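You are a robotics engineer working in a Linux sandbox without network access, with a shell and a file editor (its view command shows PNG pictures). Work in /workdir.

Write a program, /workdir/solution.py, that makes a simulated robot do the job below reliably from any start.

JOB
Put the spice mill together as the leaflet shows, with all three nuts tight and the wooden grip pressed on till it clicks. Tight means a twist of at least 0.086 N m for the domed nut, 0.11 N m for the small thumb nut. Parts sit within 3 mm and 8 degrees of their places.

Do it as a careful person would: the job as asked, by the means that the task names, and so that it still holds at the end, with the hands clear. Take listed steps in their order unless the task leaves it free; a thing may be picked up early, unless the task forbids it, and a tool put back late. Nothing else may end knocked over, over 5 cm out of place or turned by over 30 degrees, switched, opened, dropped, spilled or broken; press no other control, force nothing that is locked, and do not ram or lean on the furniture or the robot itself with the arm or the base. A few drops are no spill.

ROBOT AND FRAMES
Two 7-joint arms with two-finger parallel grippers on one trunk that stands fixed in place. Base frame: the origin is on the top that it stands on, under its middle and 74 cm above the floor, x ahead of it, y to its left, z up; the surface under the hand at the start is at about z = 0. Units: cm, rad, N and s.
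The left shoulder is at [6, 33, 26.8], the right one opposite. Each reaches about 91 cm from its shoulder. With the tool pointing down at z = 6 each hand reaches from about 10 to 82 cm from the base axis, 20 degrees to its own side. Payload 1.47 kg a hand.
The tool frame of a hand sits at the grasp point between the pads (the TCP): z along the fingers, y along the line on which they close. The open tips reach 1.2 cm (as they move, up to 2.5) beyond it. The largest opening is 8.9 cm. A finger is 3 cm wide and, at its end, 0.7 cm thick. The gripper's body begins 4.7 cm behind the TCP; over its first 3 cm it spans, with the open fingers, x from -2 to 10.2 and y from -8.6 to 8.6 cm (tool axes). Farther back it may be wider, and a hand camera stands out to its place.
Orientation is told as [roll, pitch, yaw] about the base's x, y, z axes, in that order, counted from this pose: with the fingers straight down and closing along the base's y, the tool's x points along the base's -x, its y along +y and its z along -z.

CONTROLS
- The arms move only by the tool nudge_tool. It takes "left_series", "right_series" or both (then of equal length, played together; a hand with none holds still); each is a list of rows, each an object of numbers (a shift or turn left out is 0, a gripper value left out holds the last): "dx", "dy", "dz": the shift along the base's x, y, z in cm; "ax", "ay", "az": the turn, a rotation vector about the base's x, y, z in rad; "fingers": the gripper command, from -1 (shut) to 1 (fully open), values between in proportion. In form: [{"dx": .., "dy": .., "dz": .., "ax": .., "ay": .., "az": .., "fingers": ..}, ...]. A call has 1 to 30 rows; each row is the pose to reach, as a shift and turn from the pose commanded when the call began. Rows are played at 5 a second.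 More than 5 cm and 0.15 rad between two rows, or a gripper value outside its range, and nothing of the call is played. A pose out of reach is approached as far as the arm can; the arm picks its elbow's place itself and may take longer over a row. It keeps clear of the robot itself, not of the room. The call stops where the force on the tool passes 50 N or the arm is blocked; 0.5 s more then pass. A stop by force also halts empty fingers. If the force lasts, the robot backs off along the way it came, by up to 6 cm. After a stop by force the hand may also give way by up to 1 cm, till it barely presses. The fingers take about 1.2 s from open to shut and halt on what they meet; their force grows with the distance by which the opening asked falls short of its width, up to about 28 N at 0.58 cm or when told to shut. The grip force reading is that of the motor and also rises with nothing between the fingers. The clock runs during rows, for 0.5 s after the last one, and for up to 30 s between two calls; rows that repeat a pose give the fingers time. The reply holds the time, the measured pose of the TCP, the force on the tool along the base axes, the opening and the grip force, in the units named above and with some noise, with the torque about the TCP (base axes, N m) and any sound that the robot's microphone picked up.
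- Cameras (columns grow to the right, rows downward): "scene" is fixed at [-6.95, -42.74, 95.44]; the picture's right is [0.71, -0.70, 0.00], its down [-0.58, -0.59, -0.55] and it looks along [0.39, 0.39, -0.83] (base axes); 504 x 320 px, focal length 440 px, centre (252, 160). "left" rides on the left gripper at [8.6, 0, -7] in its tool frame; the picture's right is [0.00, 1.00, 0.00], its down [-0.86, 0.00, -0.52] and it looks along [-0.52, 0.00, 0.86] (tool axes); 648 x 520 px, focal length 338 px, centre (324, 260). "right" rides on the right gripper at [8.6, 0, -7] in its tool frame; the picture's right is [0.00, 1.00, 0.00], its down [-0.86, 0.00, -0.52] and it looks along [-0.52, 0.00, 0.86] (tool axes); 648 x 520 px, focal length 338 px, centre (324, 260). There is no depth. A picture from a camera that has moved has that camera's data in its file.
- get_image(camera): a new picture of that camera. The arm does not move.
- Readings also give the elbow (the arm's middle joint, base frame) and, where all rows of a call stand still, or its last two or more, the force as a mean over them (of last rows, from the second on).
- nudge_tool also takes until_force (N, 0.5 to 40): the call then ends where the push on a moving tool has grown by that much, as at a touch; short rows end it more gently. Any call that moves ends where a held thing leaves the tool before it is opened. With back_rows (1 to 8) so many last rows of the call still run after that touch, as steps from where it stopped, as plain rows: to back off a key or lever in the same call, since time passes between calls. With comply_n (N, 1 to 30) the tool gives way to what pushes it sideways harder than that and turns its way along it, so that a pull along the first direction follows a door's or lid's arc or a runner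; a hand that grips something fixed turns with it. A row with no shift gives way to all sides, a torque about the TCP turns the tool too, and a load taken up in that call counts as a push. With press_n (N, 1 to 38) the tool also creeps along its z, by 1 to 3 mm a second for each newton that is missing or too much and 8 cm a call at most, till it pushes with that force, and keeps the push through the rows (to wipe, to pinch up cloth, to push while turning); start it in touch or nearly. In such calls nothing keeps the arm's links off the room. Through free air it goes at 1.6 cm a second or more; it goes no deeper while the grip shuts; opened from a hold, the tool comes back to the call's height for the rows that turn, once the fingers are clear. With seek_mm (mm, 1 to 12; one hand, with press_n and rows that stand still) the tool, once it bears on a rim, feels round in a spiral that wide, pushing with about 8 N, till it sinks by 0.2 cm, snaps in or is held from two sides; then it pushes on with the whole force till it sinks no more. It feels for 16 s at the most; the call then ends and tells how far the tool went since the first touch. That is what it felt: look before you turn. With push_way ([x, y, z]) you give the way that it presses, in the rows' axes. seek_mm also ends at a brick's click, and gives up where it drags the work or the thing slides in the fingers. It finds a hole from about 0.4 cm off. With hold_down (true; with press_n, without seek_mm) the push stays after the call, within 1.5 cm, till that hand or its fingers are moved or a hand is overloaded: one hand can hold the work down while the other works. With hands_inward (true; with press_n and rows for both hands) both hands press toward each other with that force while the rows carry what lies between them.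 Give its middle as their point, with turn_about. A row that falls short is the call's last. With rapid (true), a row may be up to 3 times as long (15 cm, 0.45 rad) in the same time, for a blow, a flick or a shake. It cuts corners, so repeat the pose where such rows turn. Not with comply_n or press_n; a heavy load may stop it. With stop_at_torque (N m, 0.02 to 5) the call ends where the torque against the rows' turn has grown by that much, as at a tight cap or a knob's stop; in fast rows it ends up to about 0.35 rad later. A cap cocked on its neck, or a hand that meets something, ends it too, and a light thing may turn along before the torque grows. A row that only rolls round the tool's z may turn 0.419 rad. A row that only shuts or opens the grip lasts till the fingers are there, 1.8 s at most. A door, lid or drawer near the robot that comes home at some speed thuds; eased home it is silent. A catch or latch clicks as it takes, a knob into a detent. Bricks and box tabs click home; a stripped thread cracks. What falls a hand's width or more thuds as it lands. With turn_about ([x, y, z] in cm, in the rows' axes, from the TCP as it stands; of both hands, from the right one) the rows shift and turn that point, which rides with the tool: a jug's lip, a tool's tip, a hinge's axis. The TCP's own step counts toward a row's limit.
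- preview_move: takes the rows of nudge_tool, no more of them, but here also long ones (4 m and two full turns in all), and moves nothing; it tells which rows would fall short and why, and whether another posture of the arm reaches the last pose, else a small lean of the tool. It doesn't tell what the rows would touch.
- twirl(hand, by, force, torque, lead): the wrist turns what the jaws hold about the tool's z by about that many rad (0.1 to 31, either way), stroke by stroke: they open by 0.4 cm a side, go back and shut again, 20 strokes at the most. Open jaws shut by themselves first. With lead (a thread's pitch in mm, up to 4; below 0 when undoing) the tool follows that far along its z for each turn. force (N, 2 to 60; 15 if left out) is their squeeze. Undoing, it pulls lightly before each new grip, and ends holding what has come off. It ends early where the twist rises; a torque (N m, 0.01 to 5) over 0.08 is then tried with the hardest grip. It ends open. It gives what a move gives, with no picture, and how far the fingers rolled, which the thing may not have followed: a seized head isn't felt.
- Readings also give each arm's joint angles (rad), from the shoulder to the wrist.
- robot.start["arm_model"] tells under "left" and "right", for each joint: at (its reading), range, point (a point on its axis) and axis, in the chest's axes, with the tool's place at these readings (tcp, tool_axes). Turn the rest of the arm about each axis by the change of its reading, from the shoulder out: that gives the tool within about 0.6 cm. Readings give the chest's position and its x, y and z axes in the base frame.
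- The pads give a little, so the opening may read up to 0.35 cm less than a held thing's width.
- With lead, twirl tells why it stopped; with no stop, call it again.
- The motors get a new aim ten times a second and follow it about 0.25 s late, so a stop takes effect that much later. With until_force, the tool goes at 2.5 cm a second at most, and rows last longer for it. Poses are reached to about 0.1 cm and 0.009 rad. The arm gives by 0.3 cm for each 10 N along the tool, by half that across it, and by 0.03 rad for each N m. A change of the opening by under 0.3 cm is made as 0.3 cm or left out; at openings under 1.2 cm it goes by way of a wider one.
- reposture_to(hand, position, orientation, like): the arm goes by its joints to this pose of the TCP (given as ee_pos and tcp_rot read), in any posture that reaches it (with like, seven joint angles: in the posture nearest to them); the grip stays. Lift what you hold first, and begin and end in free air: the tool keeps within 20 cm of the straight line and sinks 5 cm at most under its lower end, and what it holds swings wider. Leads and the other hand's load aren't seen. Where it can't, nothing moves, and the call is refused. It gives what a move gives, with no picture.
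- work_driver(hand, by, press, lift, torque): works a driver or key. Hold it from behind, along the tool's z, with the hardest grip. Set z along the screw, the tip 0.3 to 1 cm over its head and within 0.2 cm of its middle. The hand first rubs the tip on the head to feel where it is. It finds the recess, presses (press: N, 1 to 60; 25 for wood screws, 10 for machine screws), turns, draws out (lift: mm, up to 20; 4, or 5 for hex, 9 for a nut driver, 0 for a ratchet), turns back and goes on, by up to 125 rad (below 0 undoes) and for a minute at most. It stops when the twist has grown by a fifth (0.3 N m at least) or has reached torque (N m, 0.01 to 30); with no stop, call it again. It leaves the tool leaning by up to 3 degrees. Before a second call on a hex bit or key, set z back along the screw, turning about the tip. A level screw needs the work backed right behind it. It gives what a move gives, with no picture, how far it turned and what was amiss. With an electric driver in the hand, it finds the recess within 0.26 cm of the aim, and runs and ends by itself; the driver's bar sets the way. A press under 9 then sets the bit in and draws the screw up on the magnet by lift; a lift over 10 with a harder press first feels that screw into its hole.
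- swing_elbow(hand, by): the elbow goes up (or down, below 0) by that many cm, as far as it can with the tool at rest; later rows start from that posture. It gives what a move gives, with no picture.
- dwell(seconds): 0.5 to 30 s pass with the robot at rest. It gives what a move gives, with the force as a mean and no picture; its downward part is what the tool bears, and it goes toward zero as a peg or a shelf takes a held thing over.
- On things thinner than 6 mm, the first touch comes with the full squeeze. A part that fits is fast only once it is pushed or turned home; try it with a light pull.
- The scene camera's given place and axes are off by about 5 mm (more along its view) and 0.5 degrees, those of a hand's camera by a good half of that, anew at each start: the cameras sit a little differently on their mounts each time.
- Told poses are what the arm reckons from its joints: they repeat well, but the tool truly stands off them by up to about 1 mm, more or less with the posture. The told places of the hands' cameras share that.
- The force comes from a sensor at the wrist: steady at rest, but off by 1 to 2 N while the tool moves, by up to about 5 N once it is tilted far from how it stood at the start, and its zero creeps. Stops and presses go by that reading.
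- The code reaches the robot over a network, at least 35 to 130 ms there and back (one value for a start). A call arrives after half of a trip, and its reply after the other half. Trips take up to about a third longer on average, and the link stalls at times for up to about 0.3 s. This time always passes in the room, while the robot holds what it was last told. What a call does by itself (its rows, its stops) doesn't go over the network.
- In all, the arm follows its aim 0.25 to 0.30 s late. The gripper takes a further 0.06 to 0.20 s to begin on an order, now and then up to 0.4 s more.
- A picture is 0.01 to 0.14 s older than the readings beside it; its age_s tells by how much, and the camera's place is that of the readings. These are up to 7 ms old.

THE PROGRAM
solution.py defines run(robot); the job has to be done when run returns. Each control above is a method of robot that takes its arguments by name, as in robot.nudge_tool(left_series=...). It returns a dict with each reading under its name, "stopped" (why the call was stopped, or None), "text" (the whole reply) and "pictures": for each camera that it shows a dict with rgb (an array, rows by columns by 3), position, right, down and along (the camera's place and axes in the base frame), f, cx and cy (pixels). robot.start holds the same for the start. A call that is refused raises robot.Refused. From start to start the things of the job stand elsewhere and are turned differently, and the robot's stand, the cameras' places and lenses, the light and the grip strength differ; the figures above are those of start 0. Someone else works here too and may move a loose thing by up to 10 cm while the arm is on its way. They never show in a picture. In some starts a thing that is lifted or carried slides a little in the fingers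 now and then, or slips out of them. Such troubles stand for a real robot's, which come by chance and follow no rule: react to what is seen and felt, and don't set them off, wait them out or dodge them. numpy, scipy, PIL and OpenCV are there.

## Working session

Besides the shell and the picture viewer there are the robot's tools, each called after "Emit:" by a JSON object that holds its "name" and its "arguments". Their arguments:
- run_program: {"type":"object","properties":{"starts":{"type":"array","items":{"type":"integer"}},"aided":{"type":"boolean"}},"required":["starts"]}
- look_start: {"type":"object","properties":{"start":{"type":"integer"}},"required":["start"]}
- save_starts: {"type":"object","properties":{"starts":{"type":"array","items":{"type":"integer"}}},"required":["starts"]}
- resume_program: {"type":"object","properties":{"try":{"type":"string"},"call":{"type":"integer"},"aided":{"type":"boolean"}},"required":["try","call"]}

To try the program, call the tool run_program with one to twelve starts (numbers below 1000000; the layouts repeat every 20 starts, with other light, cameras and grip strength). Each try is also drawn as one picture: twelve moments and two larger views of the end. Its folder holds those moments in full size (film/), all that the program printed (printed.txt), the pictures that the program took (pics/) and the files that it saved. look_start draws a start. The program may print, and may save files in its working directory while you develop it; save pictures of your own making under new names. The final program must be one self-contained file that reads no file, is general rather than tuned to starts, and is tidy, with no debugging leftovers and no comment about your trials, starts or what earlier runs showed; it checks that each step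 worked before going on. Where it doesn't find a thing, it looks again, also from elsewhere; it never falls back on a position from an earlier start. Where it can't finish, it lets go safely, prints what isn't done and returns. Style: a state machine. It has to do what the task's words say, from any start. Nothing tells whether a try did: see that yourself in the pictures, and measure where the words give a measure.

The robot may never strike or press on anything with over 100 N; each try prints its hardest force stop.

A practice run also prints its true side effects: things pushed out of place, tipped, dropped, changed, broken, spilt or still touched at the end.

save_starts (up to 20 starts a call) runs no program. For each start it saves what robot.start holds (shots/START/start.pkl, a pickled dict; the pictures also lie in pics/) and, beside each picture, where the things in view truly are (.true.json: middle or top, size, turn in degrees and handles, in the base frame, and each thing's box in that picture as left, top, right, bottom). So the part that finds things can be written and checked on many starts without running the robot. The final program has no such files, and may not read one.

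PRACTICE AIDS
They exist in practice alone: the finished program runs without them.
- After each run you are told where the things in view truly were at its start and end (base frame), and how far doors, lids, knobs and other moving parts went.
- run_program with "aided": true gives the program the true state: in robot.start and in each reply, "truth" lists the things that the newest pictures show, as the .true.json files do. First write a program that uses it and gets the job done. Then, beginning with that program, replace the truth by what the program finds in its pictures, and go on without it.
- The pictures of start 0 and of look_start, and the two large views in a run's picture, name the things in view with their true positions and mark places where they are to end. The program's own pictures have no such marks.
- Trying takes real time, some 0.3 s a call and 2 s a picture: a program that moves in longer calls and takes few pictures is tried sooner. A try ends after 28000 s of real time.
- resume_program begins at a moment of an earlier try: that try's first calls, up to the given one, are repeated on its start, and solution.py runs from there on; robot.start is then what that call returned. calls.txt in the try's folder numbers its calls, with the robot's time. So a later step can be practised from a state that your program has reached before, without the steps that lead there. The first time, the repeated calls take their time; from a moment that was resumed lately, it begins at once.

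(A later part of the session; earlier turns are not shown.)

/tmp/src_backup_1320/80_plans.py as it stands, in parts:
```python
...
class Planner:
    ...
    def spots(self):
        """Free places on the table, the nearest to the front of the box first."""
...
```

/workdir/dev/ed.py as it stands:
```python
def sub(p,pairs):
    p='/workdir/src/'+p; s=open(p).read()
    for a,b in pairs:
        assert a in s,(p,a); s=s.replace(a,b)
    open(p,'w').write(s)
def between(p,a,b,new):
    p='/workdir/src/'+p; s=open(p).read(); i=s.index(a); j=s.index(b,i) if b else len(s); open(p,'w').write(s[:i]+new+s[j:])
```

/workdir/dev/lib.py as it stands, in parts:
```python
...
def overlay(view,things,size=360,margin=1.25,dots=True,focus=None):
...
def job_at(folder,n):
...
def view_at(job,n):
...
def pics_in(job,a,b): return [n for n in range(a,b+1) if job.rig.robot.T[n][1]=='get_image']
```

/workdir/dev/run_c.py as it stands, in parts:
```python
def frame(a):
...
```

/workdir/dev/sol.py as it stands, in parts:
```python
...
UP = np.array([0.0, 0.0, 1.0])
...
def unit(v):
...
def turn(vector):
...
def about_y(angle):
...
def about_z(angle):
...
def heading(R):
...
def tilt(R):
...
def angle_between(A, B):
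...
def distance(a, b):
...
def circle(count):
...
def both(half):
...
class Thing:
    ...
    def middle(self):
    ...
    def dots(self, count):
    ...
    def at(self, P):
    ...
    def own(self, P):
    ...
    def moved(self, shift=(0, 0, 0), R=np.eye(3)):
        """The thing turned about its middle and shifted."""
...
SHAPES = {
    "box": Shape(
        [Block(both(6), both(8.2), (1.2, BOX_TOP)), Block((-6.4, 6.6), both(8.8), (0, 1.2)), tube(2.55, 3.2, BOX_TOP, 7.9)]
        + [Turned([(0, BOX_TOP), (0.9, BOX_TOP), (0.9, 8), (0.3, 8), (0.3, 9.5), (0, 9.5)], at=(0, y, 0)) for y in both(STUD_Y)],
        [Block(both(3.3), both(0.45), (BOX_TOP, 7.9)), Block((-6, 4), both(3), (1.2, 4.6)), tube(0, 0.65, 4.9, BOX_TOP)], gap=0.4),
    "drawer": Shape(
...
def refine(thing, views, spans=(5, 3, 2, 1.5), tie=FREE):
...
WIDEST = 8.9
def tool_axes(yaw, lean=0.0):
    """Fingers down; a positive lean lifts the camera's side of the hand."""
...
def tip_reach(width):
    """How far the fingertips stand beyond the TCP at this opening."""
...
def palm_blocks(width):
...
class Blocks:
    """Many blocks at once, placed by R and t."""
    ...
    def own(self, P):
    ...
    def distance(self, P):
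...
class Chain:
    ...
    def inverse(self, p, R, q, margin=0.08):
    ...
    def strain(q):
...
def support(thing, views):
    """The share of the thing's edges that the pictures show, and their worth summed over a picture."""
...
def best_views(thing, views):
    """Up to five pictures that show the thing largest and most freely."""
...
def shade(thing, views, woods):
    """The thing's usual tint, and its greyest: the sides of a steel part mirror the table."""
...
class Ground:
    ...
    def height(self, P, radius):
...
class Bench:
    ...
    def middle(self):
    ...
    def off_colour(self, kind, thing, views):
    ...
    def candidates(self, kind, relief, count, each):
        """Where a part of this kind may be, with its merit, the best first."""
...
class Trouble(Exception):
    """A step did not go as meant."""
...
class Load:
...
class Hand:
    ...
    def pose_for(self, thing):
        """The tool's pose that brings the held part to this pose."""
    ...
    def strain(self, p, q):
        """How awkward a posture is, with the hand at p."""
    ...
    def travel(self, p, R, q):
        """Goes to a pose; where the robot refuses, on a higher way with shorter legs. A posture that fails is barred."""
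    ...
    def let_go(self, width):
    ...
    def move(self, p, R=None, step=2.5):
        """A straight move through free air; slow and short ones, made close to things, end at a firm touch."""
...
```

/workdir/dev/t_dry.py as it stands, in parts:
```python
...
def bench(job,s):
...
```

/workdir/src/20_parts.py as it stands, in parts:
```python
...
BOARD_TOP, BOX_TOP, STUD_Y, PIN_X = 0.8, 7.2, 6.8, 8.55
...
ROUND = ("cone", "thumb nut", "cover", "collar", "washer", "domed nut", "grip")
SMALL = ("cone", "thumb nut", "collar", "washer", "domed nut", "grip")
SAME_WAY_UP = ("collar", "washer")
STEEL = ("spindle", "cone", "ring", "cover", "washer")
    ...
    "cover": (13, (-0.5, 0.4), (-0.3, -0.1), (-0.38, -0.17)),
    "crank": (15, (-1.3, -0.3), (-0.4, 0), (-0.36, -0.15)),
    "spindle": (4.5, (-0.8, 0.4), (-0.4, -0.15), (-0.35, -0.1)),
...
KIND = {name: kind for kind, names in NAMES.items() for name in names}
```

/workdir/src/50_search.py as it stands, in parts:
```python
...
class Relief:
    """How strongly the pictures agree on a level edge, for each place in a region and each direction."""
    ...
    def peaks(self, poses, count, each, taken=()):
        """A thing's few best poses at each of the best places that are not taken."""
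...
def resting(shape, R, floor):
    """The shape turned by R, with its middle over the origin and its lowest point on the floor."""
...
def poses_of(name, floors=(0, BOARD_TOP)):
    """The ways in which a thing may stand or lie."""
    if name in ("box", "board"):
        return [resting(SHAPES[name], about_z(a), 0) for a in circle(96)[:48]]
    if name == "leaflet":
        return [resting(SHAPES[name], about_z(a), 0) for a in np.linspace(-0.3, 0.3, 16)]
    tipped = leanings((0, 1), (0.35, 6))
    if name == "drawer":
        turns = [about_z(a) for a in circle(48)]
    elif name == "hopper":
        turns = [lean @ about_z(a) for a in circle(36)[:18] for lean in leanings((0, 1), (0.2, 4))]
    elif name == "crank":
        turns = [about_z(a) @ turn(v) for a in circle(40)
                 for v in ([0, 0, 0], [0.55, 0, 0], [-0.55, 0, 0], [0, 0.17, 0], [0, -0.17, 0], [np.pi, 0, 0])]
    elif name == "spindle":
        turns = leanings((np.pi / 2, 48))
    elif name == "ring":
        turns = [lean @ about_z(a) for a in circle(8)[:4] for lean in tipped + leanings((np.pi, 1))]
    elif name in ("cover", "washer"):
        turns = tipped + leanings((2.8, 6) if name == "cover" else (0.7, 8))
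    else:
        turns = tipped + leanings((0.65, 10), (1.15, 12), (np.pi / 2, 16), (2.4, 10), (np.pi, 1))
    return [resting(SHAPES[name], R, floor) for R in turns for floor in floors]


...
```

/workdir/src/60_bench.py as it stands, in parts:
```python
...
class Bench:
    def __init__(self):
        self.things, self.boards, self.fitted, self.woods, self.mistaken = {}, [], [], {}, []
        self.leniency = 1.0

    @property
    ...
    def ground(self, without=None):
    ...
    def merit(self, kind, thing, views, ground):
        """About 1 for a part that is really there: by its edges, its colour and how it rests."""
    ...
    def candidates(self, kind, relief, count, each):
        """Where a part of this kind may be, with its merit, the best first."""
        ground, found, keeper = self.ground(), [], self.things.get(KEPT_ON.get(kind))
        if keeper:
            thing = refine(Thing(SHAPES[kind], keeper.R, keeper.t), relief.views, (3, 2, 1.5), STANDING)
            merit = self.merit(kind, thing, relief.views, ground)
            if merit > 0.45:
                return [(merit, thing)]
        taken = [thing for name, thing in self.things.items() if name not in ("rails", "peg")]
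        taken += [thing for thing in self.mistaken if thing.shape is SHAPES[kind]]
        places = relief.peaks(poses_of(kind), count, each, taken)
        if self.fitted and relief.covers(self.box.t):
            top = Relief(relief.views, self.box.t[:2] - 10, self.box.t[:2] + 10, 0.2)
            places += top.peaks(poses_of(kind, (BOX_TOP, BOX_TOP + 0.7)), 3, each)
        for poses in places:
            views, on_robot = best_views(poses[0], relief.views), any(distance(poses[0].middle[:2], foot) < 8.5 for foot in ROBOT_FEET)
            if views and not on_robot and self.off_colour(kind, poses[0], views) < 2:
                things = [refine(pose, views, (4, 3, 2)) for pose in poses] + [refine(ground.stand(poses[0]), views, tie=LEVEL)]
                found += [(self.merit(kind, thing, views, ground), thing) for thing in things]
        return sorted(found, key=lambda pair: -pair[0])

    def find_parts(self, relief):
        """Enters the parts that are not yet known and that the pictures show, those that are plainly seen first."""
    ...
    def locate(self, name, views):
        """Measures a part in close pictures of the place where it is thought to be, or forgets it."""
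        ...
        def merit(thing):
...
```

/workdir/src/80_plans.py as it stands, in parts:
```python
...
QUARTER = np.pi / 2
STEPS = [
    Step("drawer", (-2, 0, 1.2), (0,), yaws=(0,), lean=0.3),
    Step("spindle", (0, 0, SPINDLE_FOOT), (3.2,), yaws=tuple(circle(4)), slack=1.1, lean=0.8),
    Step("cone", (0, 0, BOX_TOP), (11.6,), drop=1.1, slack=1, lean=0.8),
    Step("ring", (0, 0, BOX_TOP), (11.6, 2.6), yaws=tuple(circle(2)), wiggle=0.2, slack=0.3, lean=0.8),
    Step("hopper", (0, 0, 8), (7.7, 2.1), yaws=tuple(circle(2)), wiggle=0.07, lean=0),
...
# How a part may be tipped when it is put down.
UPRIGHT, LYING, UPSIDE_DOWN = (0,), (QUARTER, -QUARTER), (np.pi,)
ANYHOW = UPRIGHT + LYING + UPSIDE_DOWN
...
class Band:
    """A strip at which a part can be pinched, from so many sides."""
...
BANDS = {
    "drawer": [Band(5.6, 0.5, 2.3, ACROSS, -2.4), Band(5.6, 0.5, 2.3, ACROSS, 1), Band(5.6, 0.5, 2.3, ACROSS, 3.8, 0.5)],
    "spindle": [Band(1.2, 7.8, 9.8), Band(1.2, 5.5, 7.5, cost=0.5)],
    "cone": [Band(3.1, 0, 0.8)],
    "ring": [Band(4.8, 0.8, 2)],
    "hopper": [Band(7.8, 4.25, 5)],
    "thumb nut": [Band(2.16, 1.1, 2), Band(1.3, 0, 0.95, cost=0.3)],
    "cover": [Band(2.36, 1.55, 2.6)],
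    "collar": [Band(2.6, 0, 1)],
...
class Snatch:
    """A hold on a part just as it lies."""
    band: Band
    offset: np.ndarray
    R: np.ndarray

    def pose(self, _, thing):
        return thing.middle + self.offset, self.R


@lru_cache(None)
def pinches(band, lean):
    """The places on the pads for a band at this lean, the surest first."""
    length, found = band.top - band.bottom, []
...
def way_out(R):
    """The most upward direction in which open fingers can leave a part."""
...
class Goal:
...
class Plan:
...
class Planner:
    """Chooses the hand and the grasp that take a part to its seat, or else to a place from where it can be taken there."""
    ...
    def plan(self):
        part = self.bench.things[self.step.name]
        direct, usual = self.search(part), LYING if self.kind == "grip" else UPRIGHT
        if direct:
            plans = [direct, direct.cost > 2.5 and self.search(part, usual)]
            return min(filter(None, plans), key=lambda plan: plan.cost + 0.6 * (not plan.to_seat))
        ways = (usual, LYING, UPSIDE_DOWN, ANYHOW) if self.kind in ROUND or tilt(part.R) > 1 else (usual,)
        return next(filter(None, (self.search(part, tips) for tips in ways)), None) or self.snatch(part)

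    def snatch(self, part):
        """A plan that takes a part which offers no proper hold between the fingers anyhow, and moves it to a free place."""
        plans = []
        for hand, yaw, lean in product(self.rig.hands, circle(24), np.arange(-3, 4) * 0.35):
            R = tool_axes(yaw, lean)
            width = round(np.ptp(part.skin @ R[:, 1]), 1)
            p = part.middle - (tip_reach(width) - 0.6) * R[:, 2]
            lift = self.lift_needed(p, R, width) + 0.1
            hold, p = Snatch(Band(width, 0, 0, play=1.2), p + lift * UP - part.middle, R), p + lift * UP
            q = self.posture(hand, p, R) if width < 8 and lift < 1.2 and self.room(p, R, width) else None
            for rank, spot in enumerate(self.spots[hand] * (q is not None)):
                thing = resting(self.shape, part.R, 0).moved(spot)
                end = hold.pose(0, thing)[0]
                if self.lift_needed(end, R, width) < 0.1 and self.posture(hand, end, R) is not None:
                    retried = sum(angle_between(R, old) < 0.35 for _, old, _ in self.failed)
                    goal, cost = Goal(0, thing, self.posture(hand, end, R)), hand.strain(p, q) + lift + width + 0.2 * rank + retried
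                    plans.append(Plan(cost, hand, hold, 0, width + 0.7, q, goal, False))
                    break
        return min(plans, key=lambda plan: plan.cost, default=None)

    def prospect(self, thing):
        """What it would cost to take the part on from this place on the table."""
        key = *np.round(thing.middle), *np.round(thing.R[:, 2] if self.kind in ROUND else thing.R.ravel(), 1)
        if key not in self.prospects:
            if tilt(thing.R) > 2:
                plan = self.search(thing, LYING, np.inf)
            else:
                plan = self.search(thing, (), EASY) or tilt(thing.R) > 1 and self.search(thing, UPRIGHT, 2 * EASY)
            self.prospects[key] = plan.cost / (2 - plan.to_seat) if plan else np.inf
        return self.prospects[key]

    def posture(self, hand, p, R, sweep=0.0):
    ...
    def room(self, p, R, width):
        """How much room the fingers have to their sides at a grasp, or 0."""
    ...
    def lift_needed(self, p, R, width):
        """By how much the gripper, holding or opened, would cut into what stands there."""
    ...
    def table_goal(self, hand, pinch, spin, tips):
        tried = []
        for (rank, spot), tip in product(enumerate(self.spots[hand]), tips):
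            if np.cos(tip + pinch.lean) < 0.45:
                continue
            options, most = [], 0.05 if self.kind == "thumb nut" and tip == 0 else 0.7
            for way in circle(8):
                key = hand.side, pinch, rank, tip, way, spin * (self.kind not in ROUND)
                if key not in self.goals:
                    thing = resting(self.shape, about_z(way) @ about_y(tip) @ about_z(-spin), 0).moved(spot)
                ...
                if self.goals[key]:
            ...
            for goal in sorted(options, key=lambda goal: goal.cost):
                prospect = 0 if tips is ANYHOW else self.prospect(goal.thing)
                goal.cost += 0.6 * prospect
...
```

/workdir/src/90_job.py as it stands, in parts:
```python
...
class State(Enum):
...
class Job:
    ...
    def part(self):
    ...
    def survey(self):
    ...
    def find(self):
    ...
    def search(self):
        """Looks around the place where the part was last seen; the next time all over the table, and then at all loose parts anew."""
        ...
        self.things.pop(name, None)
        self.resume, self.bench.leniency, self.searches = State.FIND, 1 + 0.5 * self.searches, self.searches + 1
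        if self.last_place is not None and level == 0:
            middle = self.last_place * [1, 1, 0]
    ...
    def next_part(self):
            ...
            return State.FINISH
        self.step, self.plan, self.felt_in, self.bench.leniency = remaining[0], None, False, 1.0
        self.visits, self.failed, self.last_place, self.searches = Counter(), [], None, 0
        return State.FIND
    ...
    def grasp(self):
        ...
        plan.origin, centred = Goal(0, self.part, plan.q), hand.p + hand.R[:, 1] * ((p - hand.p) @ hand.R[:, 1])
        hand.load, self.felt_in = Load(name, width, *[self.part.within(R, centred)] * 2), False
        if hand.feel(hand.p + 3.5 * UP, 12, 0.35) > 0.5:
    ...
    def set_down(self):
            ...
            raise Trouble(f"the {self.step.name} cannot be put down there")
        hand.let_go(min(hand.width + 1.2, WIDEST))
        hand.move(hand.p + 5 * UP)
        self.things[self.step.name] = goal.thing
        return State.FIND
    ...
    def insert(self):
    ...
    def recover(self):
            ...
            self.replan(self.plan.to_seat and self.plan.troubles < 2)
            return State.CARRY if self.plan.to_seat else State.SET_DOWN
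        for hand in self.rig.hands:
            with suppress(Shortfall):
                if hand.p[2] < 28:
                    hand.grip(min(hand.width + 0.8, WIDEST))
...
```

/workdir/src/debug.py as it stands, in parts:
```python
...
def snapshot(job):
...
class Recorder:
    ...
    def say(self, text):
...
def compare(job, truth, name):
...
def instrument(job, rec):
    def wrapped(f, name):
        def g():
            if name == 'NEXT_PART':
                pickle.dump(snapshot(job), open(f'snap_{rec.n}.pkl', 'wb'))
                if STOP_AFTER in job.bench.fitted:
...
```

```bash
cd /workdir && python - <<'E'
import sys; sys.path.insert(0,'dev')
from ed import *
sub('20_parts.py',[('''SAME_WAY_UP =''','''TOPPLES = ("drawer", "ring", "hopper", "cover", "crank")  # these fall on their feet when they are put down aslant
SAME_WAY_UP =''')])
sub('50_search.py',[('''@lru_cache(None)
def poses_of(name, floors=(0, BOARD_TOP)):
    """The ways in which a thing may stand or lie."""''','''def overturned(name):
    """How else a large part may lie after a fall."""
    side, head = [turn([angle, 0, 0]) for angle in both(np.pi / 2)], [turn([np.pi, 0, 0])]
    ways = {"crank": side, "drawer": side + head, "ring": side[:1] + [about_y(np.pi / 2)],
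            "hopper": head + [about_y(1.77) @ about_z(roll) for roll in (0, *both(0.35))]}
    return [about_z(a) @ R for a in circle(40) for R in ways.get(name, ())]


@lru_cache(None)
def poses_of(name, floors=(0, BOARD_TOP), fallen=False):
    """The ways in which a thing may stand or lie."""'''),
("for R in turns for floor in floors]","for R in turns + overturned(name) * fallen for floor in floors]")])
sub('60_bench.py',[("self.leniency = 1.0\n","self.leniency, self.astray = 1.0, None\n"),
("places = relief.peaks(poses_of(kind), count, each, taken)","places = relief.peaks(poses_of(kind, fallen=kind == self.astray), count, each, taken)"),
("poses_of(kind, (BOX_TOP, BOX_TOP + 0.7)), 3, each)","poses_of(kind, (BOX_TOP, BOX_TOP + 0.7), kind == self.astray), 3, each)")])
sub('80_plans.py',[("UPRIGHT, LYING, UPSIDE_DOWN = (0,), (QUARTER, -QUARTER), (np.pi,)","UPRIGHT, ASLANT, LYING, UPSIDE_DOWN = (0,), both(1.1), (QUARTER, -QUARTER), (np.pi,)"),
('''"cover": [Band(2.36, 1.55, 2.6)],''','''"cover": [Band(2.36, 1.55, 2.6), Band(7.8, 0.5, 0.8, cost=3)],'''),
('''    """A hold on a part just as it lies."""
    band: Band
    offset: np.ndarray
    R: np.ndarray

    def pose(self, _, thing):
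        return thing.middle + self.offset, self.R
''','''    """A hold on a part just as it lies, with the tool's pose in the part's frame."""
    band: Band
    p: np.ndarray
    R: np.ndarray
    cost: float

    def pose(self, _, thing):
        return thing.at(self.p), thing.R @ self.R
'''),
('''        ways = (usual, LYING, UPSIDE_DOWN, ANYHOW) if self.kind in ROUND or tilt(part.R) > 1 else (usual,)
''','''        if self.kind in TOPPLES:
            ways = (UPRIGHT, ASLANT, LYING) if tilt(part.R) > 1.2 else (UPRIGHT,)
        else:
            ways = (usual, LYING, UPSIDE_DOWN, ANYHOW) if self.kind in ROUND or tilt(part.R) > 1 else (usual,)
'''),
("prospect = 0 if tips is ANYHOW else","prospect = 0 if tips in (ASLANT, ANYHOW) else")])
between('80_plans.py','    def snatch(self, part):','    def prospect(','''    def snatches(self, part):
        """The ways to get the part between the fingers anyhow."""
        places = [self.shape.middle, *((band.x, 0, (band.bottom + band.top) / 2) for band in BANDS[self.kind] if self.kind == "crank")]
        for place, yaw, lean in product(part.at(places), circle(24), np.arange(-3, 4) * 0.35):
            R = tool_axes(yaw, lean)
            P = (part.skin - place) @ R
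            lo, hi = np.percentile(P[np.abs(P[:, 0]) < 1.7, 1], [0, 100])
            width = round(hi - lo, 1)
            if width < 8:
                p = place + R @ [0, (lo + hi) / 2, 0.6 - tip_reach(width)]
                lift = self.lift_needed(p, R, width) + 0.1
                p, retried = p + lift * UP, sum(angle_between(R, old) < 0.35 for _, old, _ in self.failed)
                if lift < 1.2 and self.room(p, R, width) and Blocks(palm_blocks(width), R, p).distance(part.dots(300)).min() > 0.5:
                    yield Snatch(Band(width, 0, 0, play=1.2), part.own(p), part.R.T @ R, lift + width + 0.3 * abs(lean) + retried)

    def snatch(self, part):
        """A plan that moves a part which offers no proper hold to a free place; one that stands on its edge is put down aslant."""
        axis, best = unit(np.cross(part.R[:, 2], UP)), None
        rolls = (0.75, 0.55, 0) if self.kind in TOPPLES and abs(part.R[2, 2]) < 0.4 else (0,)
        for hold, hand in product(sorted(self.snatches(part), key=lambda hold: hold.cost), self.rig.hands):
            if best and hold.cost > best.cost:
                break
            p, R = hold.pose(0, part)
            q, width = self.posture(hand, p, R), hold.band.width
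            for roll, (rank, spot) in product(rolls, enumerate(self.spots[hand] * (q is not None))):
                thing = resting(self.shape, turn(roll * axis) @ part.R, 0).moved(spot)
                end = hold.pose(0, thing)
                drop, cost = self.lift_needed(*end, width), hold.cost + hand.strain(p, q) + 0.2 * rank + 3 * (rolls[0] - roll)
                if (not best or cost < best.cost) and drop < 0.1 + roll and end[1][2, 2] < -0.45 and self.posture(hand, *end) is not None:
                    best = Plan(cost, hand, hold, 0, width + 0.7, q, Goal(0, thing, self.posture(hand, *end), drop), False)
        return best

''')
sub('90_job.py',[('''        self.resume, self.bench.leniency, self.searches = State.FIND, 1 + 0.5 * self.searches, self.searches + 1
''','''        self.bench.leniency, self.bench.astray = 1 + 0.5 * self.searches, KIND[name]
        self.resume, self.searches = State.FIND, self.searches + 1
'''),
('''        self.step, self.plan, self.felt_in, self.bench.leniency = remaining[0], None, False, 1.0
''','''        self.step, self.plan, self.felt_in = remaining[0], None, False
        self.bench.leniency, self.bench.astray = 1.0, None
'''),
('''        hand.let_go(min(hand.width + 1.2, WIDEST))
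        hand.move(hand.p + 5 * UP)
        self.things[self.step.name] = goal.thing''','''        hand.let_go(min(hand.width + 1.2, WIDEST))
        hand.move(hand.p + 5 * way_out(hand.R))
        self.things[self.step.name] = goal.thing'''),
('''            return State.CARRY if self.plan.to_seat else State.SET_DOWN
        for hand in self.rig.hands:
            with suppress(Shortfall):''','''            return State.CARRY if self.plan.to_seat else State.SET_DOWN
        self.bench.astray = self.step and KIND[self.step.name]
        for hand in self.rig.hands:
            with suppress(Shortfall):''')])
E
cat > dev/t_157.py <<'E'
from lib import *
job=job_at('038_start157',572); job.step=STEPS[9]; b=job.bench; b.astray='crank'
views=[view_at(job,n) for n in pics_in(job,564,571)]
b.things.pop('crank'); t0=time.time()
m=np.array([36.8,-3.1]); b.find_parts(Relief(views,m-24,m+24,0.2)); print(compare(job,[],'crank'),time.time()-t0)
views=[view_at(job,n) for n in pics_in(job,572,576)]
print(b.locate('crank',views),compare(job,[],'crank'),job.part.R[:,2],b.merit('crank',job.part,views,b.ground('crank')),time.time()-t0)
cv2.imwrite('../m1.png',np.hstack([overlay(v,job.part) for v in views]))
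def show(pl):
    if not pl: return None
    p,R=pl.pinch.pose(pl.spin,job.part); e,R2=pl.pinch.pose(pl.spin,pl.goal.thing)
    return pl.hand.side,type(pl.pinch).__name__,round(pl.cost,1),pl.pinch.band.width,job.part.own(p),R[:,2],R2[:,2],round(tilt(pl.goal.thing.R),2),pl.goal.thing.middle,round(pl.goal.drop,2)
t0=time.time(); print(show(Planner(job.rig,job.step,[]).plan()),time.time()-t0)
E
cd dev && OMP_NUM_THREADS=1 python t_157.py
```

```text
crank: unknown 7.831522464752197Traceback (most recent call last):
  File "/workdir/dev/t_157.py", line 7, in <module>
    print(b.locate('crank',views),compare(job,[],'crank'),job.part.R[:,2],b.merit('crank',job.part,views,b.ground('crank')),time.time()-t0)
          ~~~~~~~~^^^^^^^^^^^^^^^
  File "/workdir/dev/sol.py", line 1037, in locate
    kind, guess = KIND[name], self.things.pop(name)
                              ~~~~~~~~~~~~~~~^^^^^^
KeyError: 'crank'
```

View /workdir/m1.png

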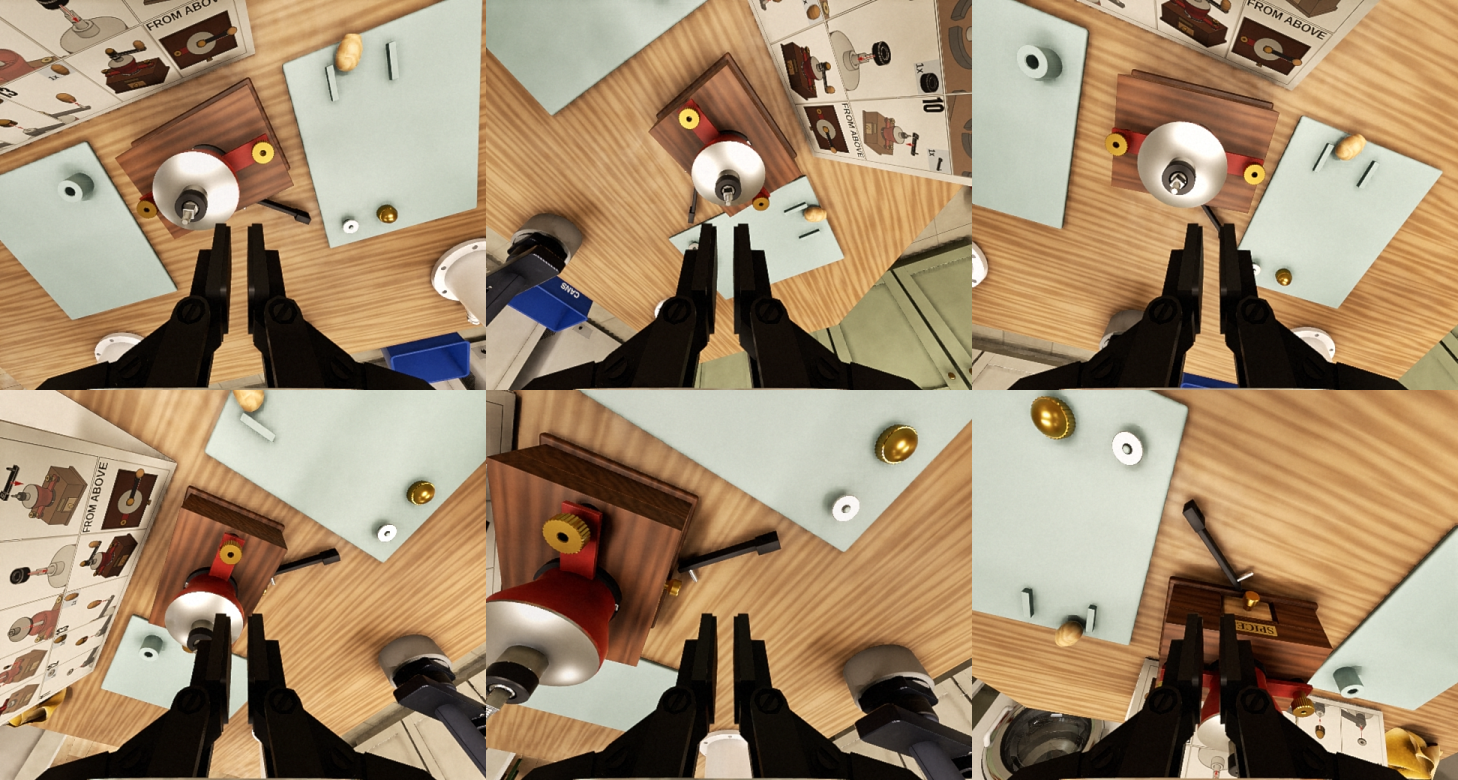

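```bash
cd /workdir && cat > dev/t_157b.py <<'E'
from lib import *
job=job_at('038_start157',572); job.step=STEPS[9]; b=job.bench; b.astray='crank'
views=[view_at(job,n) for n in pics_in(job,564,571)]
b.things.pop('crank'); t0=time.time()
m=np.array([36.8,-3.1]); rel=Relief(views,m-24,m+24,0.2)
for mm,t in b.candidates('crank',rel,8,4)[:8]: print(round(mm,2),t.middle,round(tilt(t.R),2),round(heading(t.R),2),support(t,views),b.off_colour('crank',t,views))
taken=[t for n,t in b.things.items() if n not in('rails','peg')]
for poses in rel.peaks(poses_of('crank',fallen=True),8,4,taken): print([(t.middle[:2].round(),round(tilt(t.R),1),round(heading(t.R),1)) for t in poses[:2]],b.off_colour('crank',poses[0],best_views(poses[0],views)))
ims=[]
for s in (1,-1):
    t=resting(SHAPES['crank'],about_z(np.radians(60))@turn([s*np.pi/2,0,0]),0).moved([27.4,-4.6,0])
    t=refine(t,views); print(s,t.middle,tilt(t.R),heading(t.R),support(t,views),b.merit('crank',t,views,b.ground()),shade(t,views,b.woods))
    ims.append(np.hstack([overlay(v,t) for v in views]))
cv2.imwrite('../m1.png',np.vstack(ims))
E
cd dev && OMP_NUM_THREADS=1 python t_157b.py | sed 's/np.float64//g; s/array//g' | cut -c1-220
```

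```text
0.14 [48.57  0.45  1.62] 1.58 -1.56 ((0.500037453146172), (6.234278543800378)) 0.12473252746162777
0.13 [48.58 -0.24  1.8 ] 1.47 -1.57 ((0.45793731301375845), (5.054446147734527)) 0.08937379845912807
0.09 [48.55  1.93  2.09] 1.49 -1.57 ((0.48278586541734725), (5.773262371414562)) 0.2974227013198047
0.08 [27.92 -4.95  1.2 ] 0.0 0.95 ((0.3763306586225217), (1.8418204214312999)) 0.0
-0.02 [48.28  0.32  1.77] 1.61 1.72 ((0.3848609481365871), (2.5936341295250824)) 0.07745142723046061
-0.03 [48.54  1.77  1.81] 1.56 -1.56 ((0.503231044977444), (6.346527271493226)) 0.35880337486697234
-0.07 [27.57 -5.74  1.04] 1.57 -2.26 ((0.5749518639435811), (5.676122536021489)) 0.4434804564819159
-0.1 [48.07  2.7   1.99] 1.47 -1.71 ((0.4389178931642006), (4.37963409997858)) 0.3742118542603288
[(([46., -2.]), (1.6), (-1.4)), (([46., -2.]), (1.6), (-1.4))] 0.35417195804221
[(([46., -0.]), (1.6), (-1.4)), (([46.,  0.]), (1.6), (-1.4))] 0.4896112015887182
[(([46.,  1.]), (1.6), (-1.4)), (([46.,  1.]), (1.6), (-1.4))] 0.4773033319036652
[(([28., -5.]), (1.6), (0.9)), (([28., -5.]), (1.6), (0.9))] 0.0
[(([49.,  2.]), (1.6), (-1.6)), (([49.,  2.]), (1.6), (-1.6))] 0.9334374825432076
[(([46.,  4.]), (1.6), (-1.4)), (([46.,  4.]), (1.6), (-1.4))] 0.561892198702398
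[(([47., -3.]), (1.6), (-1.4)), (([47., -3.]), (1.6), (-1.4))] 0.35572846615761716
[(([49.,  0.]), (1.6), (-1.6)), (([49., -0.]), (1.6), (-1.6))] 0.3928759621845941
1 [27.51 -4.65  1.09] 1.5676117697650935 1.1256827934781723 ((0.20518519410309177), (-2.5330210897826664)) -0.8945796845505457 (([ 0.  , -0.03, -0.09]), ([ 0.  , -0.11, -0.23]))
-1 [27.75 -4.74  1.44] 1.494298559267584 1.0068135367604922 ((0.48609953518482446), (4.2746358453939335)) 0.1554793201485644 (([-0.66, -0.03, -0.18]), ([-0.66, -0.15, -0.32]))
```

View /workdir/m1.png

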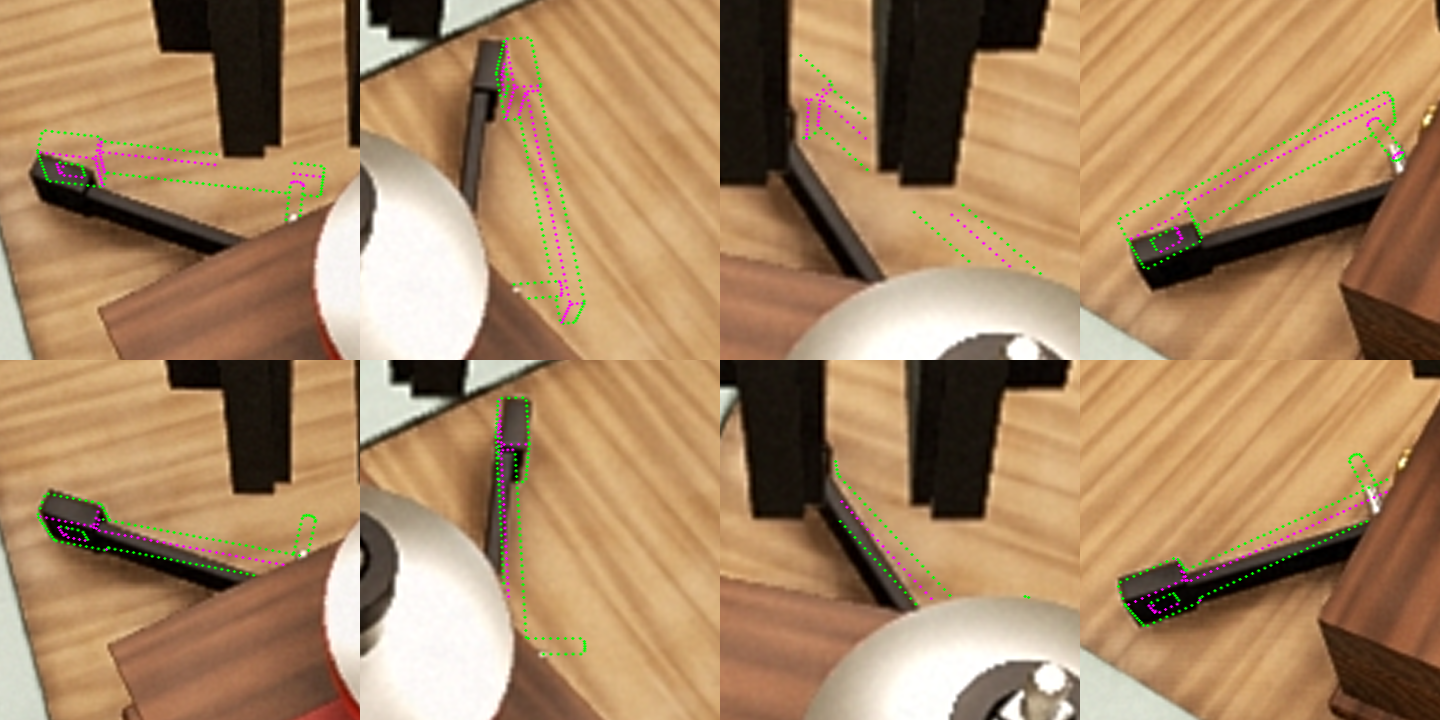

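```bash
cd /workdir && cat > dev/t_157b.py <<'E'
from lib import *
job=job_at('038_start157',572); job.step=STEPS[9]; b=job.bench; b.astray='crank'
views=[view_at(job,n) for n in pics_in(job,564,571)]
b.things.pop('crank'); t0=time.time()
m=np.array([36.8,-3.1]); rel=Relief(views,m-24,m+24,0.2)
taken=[t for n,t in b.things.items() if n not in('rails','peg')]
ims=[]
for p in rel.peaks(poses_of('crank',fallen=True),8,4,taken)[3]:
    t=refine(p,views,(4,3,2)); g=b.ground(); P=t.dots(300); gaps=P[:,2]-g.height(P,0.2)
    print(p.middle,p.R[:,2],heading(p.R),'->',t.middle,t.R[:,2],heading(t.R),support(t,views),b.merit('crank',t,views,g),gaps.min(),np.mean(gaps<-0.35),shade(t,views,b.woods))
    ims.append(np.hstack([overlay(v,t,280) for v in views]))
cv2.imwrite('../m1.png',np.vstack(ims))
E
cd dev && OMP_NUM_THREADS=1 python t_157b.py | sed 's/np.float64//g; s/array//g; s/\(\.[0-9][0-9]\)[0-9]*/\1/g' | cut -c1-260
```

```text
[28.  -4.9  1.1] [-0.81  0.59  0.  ] 0.94 -> [28.14 -4.99  0.98] [-0.78  0.63  0.01] 0.89 ((0.79), (9.36)) -0.56 -2.77 0.01 (([-1.68,  0.08, -0.2 ]), ([-1.68, -0.12, -0.32]))
[28.2 -5.1  1.9] [-0.81  0.59  0.  ] 0.94 -> [28.19 -5.    1.07] [-0.77  0.63  0.01] 0.88 ((0.78), (9.31)) -0.67 -2.58 0.01 (([-1.7 ,  0.08, -0.17]), ([-1.7 , -0.11, -0.31]))
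[28.4 -5.3  1.1] [-0.71  0.71  0.  ] 0.78 -> [28.48 -5.2   1.06] [-0.71  0.7   0.03] 0.79 ((0.67), (6.34)) -0.17 -7.17 0.03 (([-0.95,  0.09, -0.09]), ([-0.95, -0.02, -0.26]))
[27.4 -5.7  1.1] [-0.81  0.59  0.  ] -2.19 -> [27.57 -5.74  1.04] [-0.77  0.63 -0.  ] -2.25 ((0.57), (5.67)) -0.06 -0.05 0.0 (([-1.53,  0.05, -0.15]), ([-1.53, -0.11, -0.31]))
```

View /workdir/m1.png

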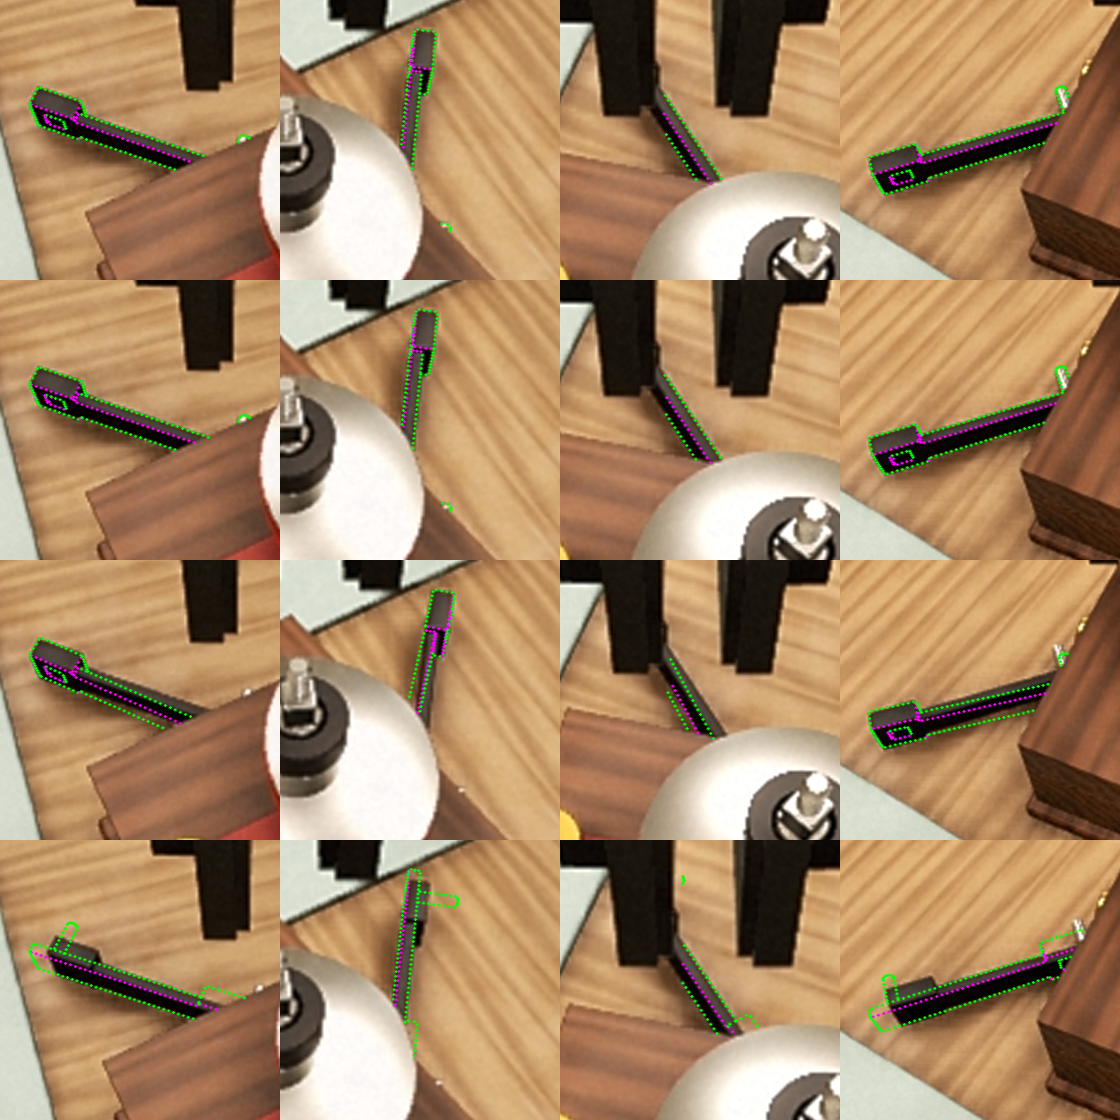

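```bash
cd /workdir && python - <<'E'
import sys; sys.path.insert(0,'dev')
from ed import *
sub('20_parts.py',[('"crank": (15, (-1.3, -0.3), (-0.4, 0), (-0.36, -0.15)),','"crank": (15, (-1.9, -0.3), (-0.4, 0.1), (-0.36, -0.12)),')])
sub('60_bench.py',[("places = relief.peaks(poses_of(kind, fallen=kind == self.astray), count, each, taken)","fallen = kind == self.astray\n        places = relief.peaks(poses_of(kind, fallen=fallen), count + 4 * fallen, each, taken)"),
("(BOX_TOP, BOX_TOP + 0.7), kind == self.astray)","(BOX_TOP, BOX_TOP + 0.7), fallen)")])
E
cd dev && OMP_NUM_THREADS=1 python t_157.py | sed 's/np.float64//g; s/array//g; s/\(\.[0-9][0-9]\)[0-9]*/\1/g'; cat build.py
```

```text
crank at [28.14 -4.99  0.98] tilt 89 yaw 51 12.05
True crank at [28.18 -4.99  1.04] tilt 90 yaw 51 [-0.77  0.63  0.  ] 0.87 15.69
('left', 'Snatch', (1.4), (0.9), ([ 3.38, -1.94,  0.34]), ([ 0.24,  0.24, -0.94]), ([-0.26,  0.65, -0.71]), (0.82), ([22.  , 19.  ,  2.37]), (0.63)) 2.17
import glob,sys
def source(debug=None):
    s=''.join(open(f).read() for f in sorted(glob.glob('/workdir/src/[0-9]*.py')))
    for d in (debug.split(',') if debug else []): s+='\n\n'+open(f'/workdir/src/{d}.py').read()
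    return s.rstrip('\n')+'\n'
if __name__=='__main__':
    s=source(sys.argv[1] if len(sys.argv)>1 else None)
    for a in sys.argv[2:]:
        k=a.split('=')[0]; assert f'\n{k} = None\n' in s; s=s.replace(f'\n{k} = None\n',f'\n{k} = {a.split("=",1)[1]}\n')
    compile(s,'s','exec'); open('/workdir/solution.py','w').write(s)
```

```bash
cd /workdir && python - <<'E'
import sys; sys.path.insert(0,'dev')
from ed import *
sub('80_plans.py',[("yield Snatch(Band(width, 0, 0, play=1.2), part.own(p), part.R.T @ R, lift + width + 0.3 * abs(lean) + retried)",
"band = Band(width, 0, 0, play=min(0.65 * width, 1.2))\n                    yield Snatch(band, part.own(p), part.R.T @ R, lift + width + 0.3 * abs(lean) + retried)")])
sub('90_job.py',[("Load(name, width, *[","Load(name, min(width, hand.width), *[")])
E
cat > src/flip.py <<'E'
FLIPS = None


class Righted(Exception):
    pass


def run(robot):
    global ANYHOW
    rec = Recorder(robot)
    job = Job(rec)
    instrument(job, rec)
    choose, usual = job.choose, ANYHOW

    def watch():
        if tilt(job.part.R) < 0.2:
            raise Righted
        return choose()

    try:
        job.visits[State.SURVEY] = 1
        job.survey()
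        job.choose = watch
        pickle.dump(snapshot(job), open(f'snap_{rec.n}.pkl', 'wb'))
        for name, *tips in FLIPS:
            job.step, job.plan = next(s for s in STEPS if s.name == name), None
            job.visits, job.failed, job.searches = Counter(), [], 0
            rec.say(f'==== overturning {name} {tips}')
            try:
                for tip in tips:
                    job.bench.astray = name
                    if job.find() is not State.CHOOSE and not (job.search() and job.find() is State.CHOOSE):
                        raise Trouble('lost')
                    if tip == 'roll':
                        job.plan = Planner(job.rig, job.step, []).search(job.part, UPRIGHT)
                        job.plan.goal.thing = resting(job.part.shape, turn(0.95 * job.plan.goal.thing.R[:, 0]) @ job.plan.goal.thing.R, 0).moved([*job.plan.goal.thing.middle[:2], 2.5])
                    else:
                        ANYHOW = both(tip)
                        job.plan = Planner(job.rig, job.step, []).search(job.part, ANYHOW)
                        ANYHOW = usual
                    if not job.plan:
                        raise Trouble('no plan to overturn')
                    if job.grasp() is not State.SET_DOWN:
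                        raise Trouble('not grasped')
                    if tip == 'roll':
                        h = job.hand
                        p, R = h.pose_for(job.plan.goal.thing)
                        h.travel(p + 5 * UP, R, h.chain.inverse(p, R, job.plan.goal.q))
                        h.move(p)
                        h.let_go(WIDEST)
                        h.move(h.p + 5 * way_out(h.R))
                        job.things[name] = job.plan.goal.thing
                    else:
                        job.set_down()
            except Trouble as e:
                rec.say(f'==== could not: {e}')
                if job.plan and job.hand.load:
                    job.hand.let_go(WIDEST)
                    job.hand.move(job.hand.p + 6 * way_out(job.hand.R))
                if name not in job.things:
                    continue
            rec.say(f'==== righting {name}')
            pickle.dump(snapshot(job), open(f'snap_{rec.n}.pkl', 'wb'))
            job.last_place, job.failed, job.plan, job.finish = job.part.middle, [], None, lambda: None
            job.visits = Counter({State.FIND: 14, State.SEARCH: 6})
            try:
                job.run(State.SEARCH)
                rec.say('==== gave up')
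            except Righted:
                rec.say('==== righted')
    except Exception:
        rec.say(traceback.format_exc())
E
python dev/build.py debug,flip "FLIPS=[('cover',2.1),('crank',2.0),('ring',1.57,2.7),('hopper',1.57),('hopper',1.57,2.7),('drawer',2.0),('drawer','roll')]"
```

```text
(no output)
```

Emit:
{"name": "run_program", "arguments": {"starts": [3], "aided": true}}

```text
start 3: the program ran to its end; ended at 706 s after 305 calls; force stops 1, the hardest at 61 N; side effects: none; picture: runs/039_start3/film.png
truly, at the start (base frame, cm): spice mill box middle [35.5, 11.9, 4.8], turned -96.0 degrees; spice drawer middle [25.6, 30.5, 2.4], turned -90.0 degrees; mill spindle middle [41.5, 29.3, 7.4], turned -90.0 degrees; cone burr middle [43.1, 33.6, 1.8], turned -166.0 degrees; ring burr middle [41.5, 43.5, 1.8], turned -90.0 degrees; red hopper middle [28.0, 42.0, 3.3], turned 0.0 degrees; hopper cover middle [30.4, -15.2, 2.1], turned -16.0 degrees; spacer collar middle [47.3, -16.4, 1.0], turned -121.0 degrees; iron crank middle [42.6, -8.5, 2.0], turned -18.0 degrees; crank washer middle [22.5, -5.0, 2.0], turned -90.0 degrees; small thumb nut middle [20.9, -15.8, 1.8], turned 130.0 degrees; small thumb nut middle [21.2, -29.8, 1.0], turned -121.0 degrees; domed nut middle [36.4, -0.4, 1.5], turned 71.0 degrees; wooden crank grip middle [40.2, -25.4, 1.3], turned -152.0 degrees; spice mill leaflet middle [58.0, 21.0, 13.3], turned -90.0 degrees; burr board middle [32.5, 36.5, 1.9], turned -90.0 degrees
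truly, at the end (base frame, cm): spice mill box middle [35.5, 11.9, 4.8], turned -96.0 degrees; spice drawer middle [29.0, 47.0, 2.4], turned -76.0 degrees; mill spindle middle [41.5, 29.3, 7.4], turned -90.0 degrees; cone burr middle [43.1, 33.6, 1.8], turned -166.0 degrees; ring burr middle [35.4, 11.9, 8.2], turned 84.0 degrees; red hopper middle [16.6, 8.2, 3.4], turned 115.0 degrees; hopper cover middle [30.4, -8.8, 2.1], turned -18.0 degrees; spacer collar middle [47.3, -16.4, 1.0], turned -121.0 degrees; iron crank middle [27.9, -4.7, 2.0], turned -143.0 degrees; crank washer middle [22.5, -5.0, 2.0], turned -90.0 degrees; small thumb nut middle [20.9, -15.8, 1.8], turned 130.0 degrees; small thumb nut middle [21.2, -29.8, 1.0], turned -121.0 degrees; domed nut middle [36.4, -0.4, 1.5], turned 72.0 degrees; wooden crank grip middle [40.2, -25.4, 1.3], turned -152.0 degrees; burr board middle [32.5, 36.5, 1.9], turned -90.0 degrees; yellow napkin middle [59.1, 57.2, 2.1], its own corners [[64.1, 67.1, 0.6], [58.9, 59.1, 0.1], [58.2, 47.3, 0.1], [59.7, 59.0, 6.4]], 17% lying open
SET_DOWN: the crank slipped out
```

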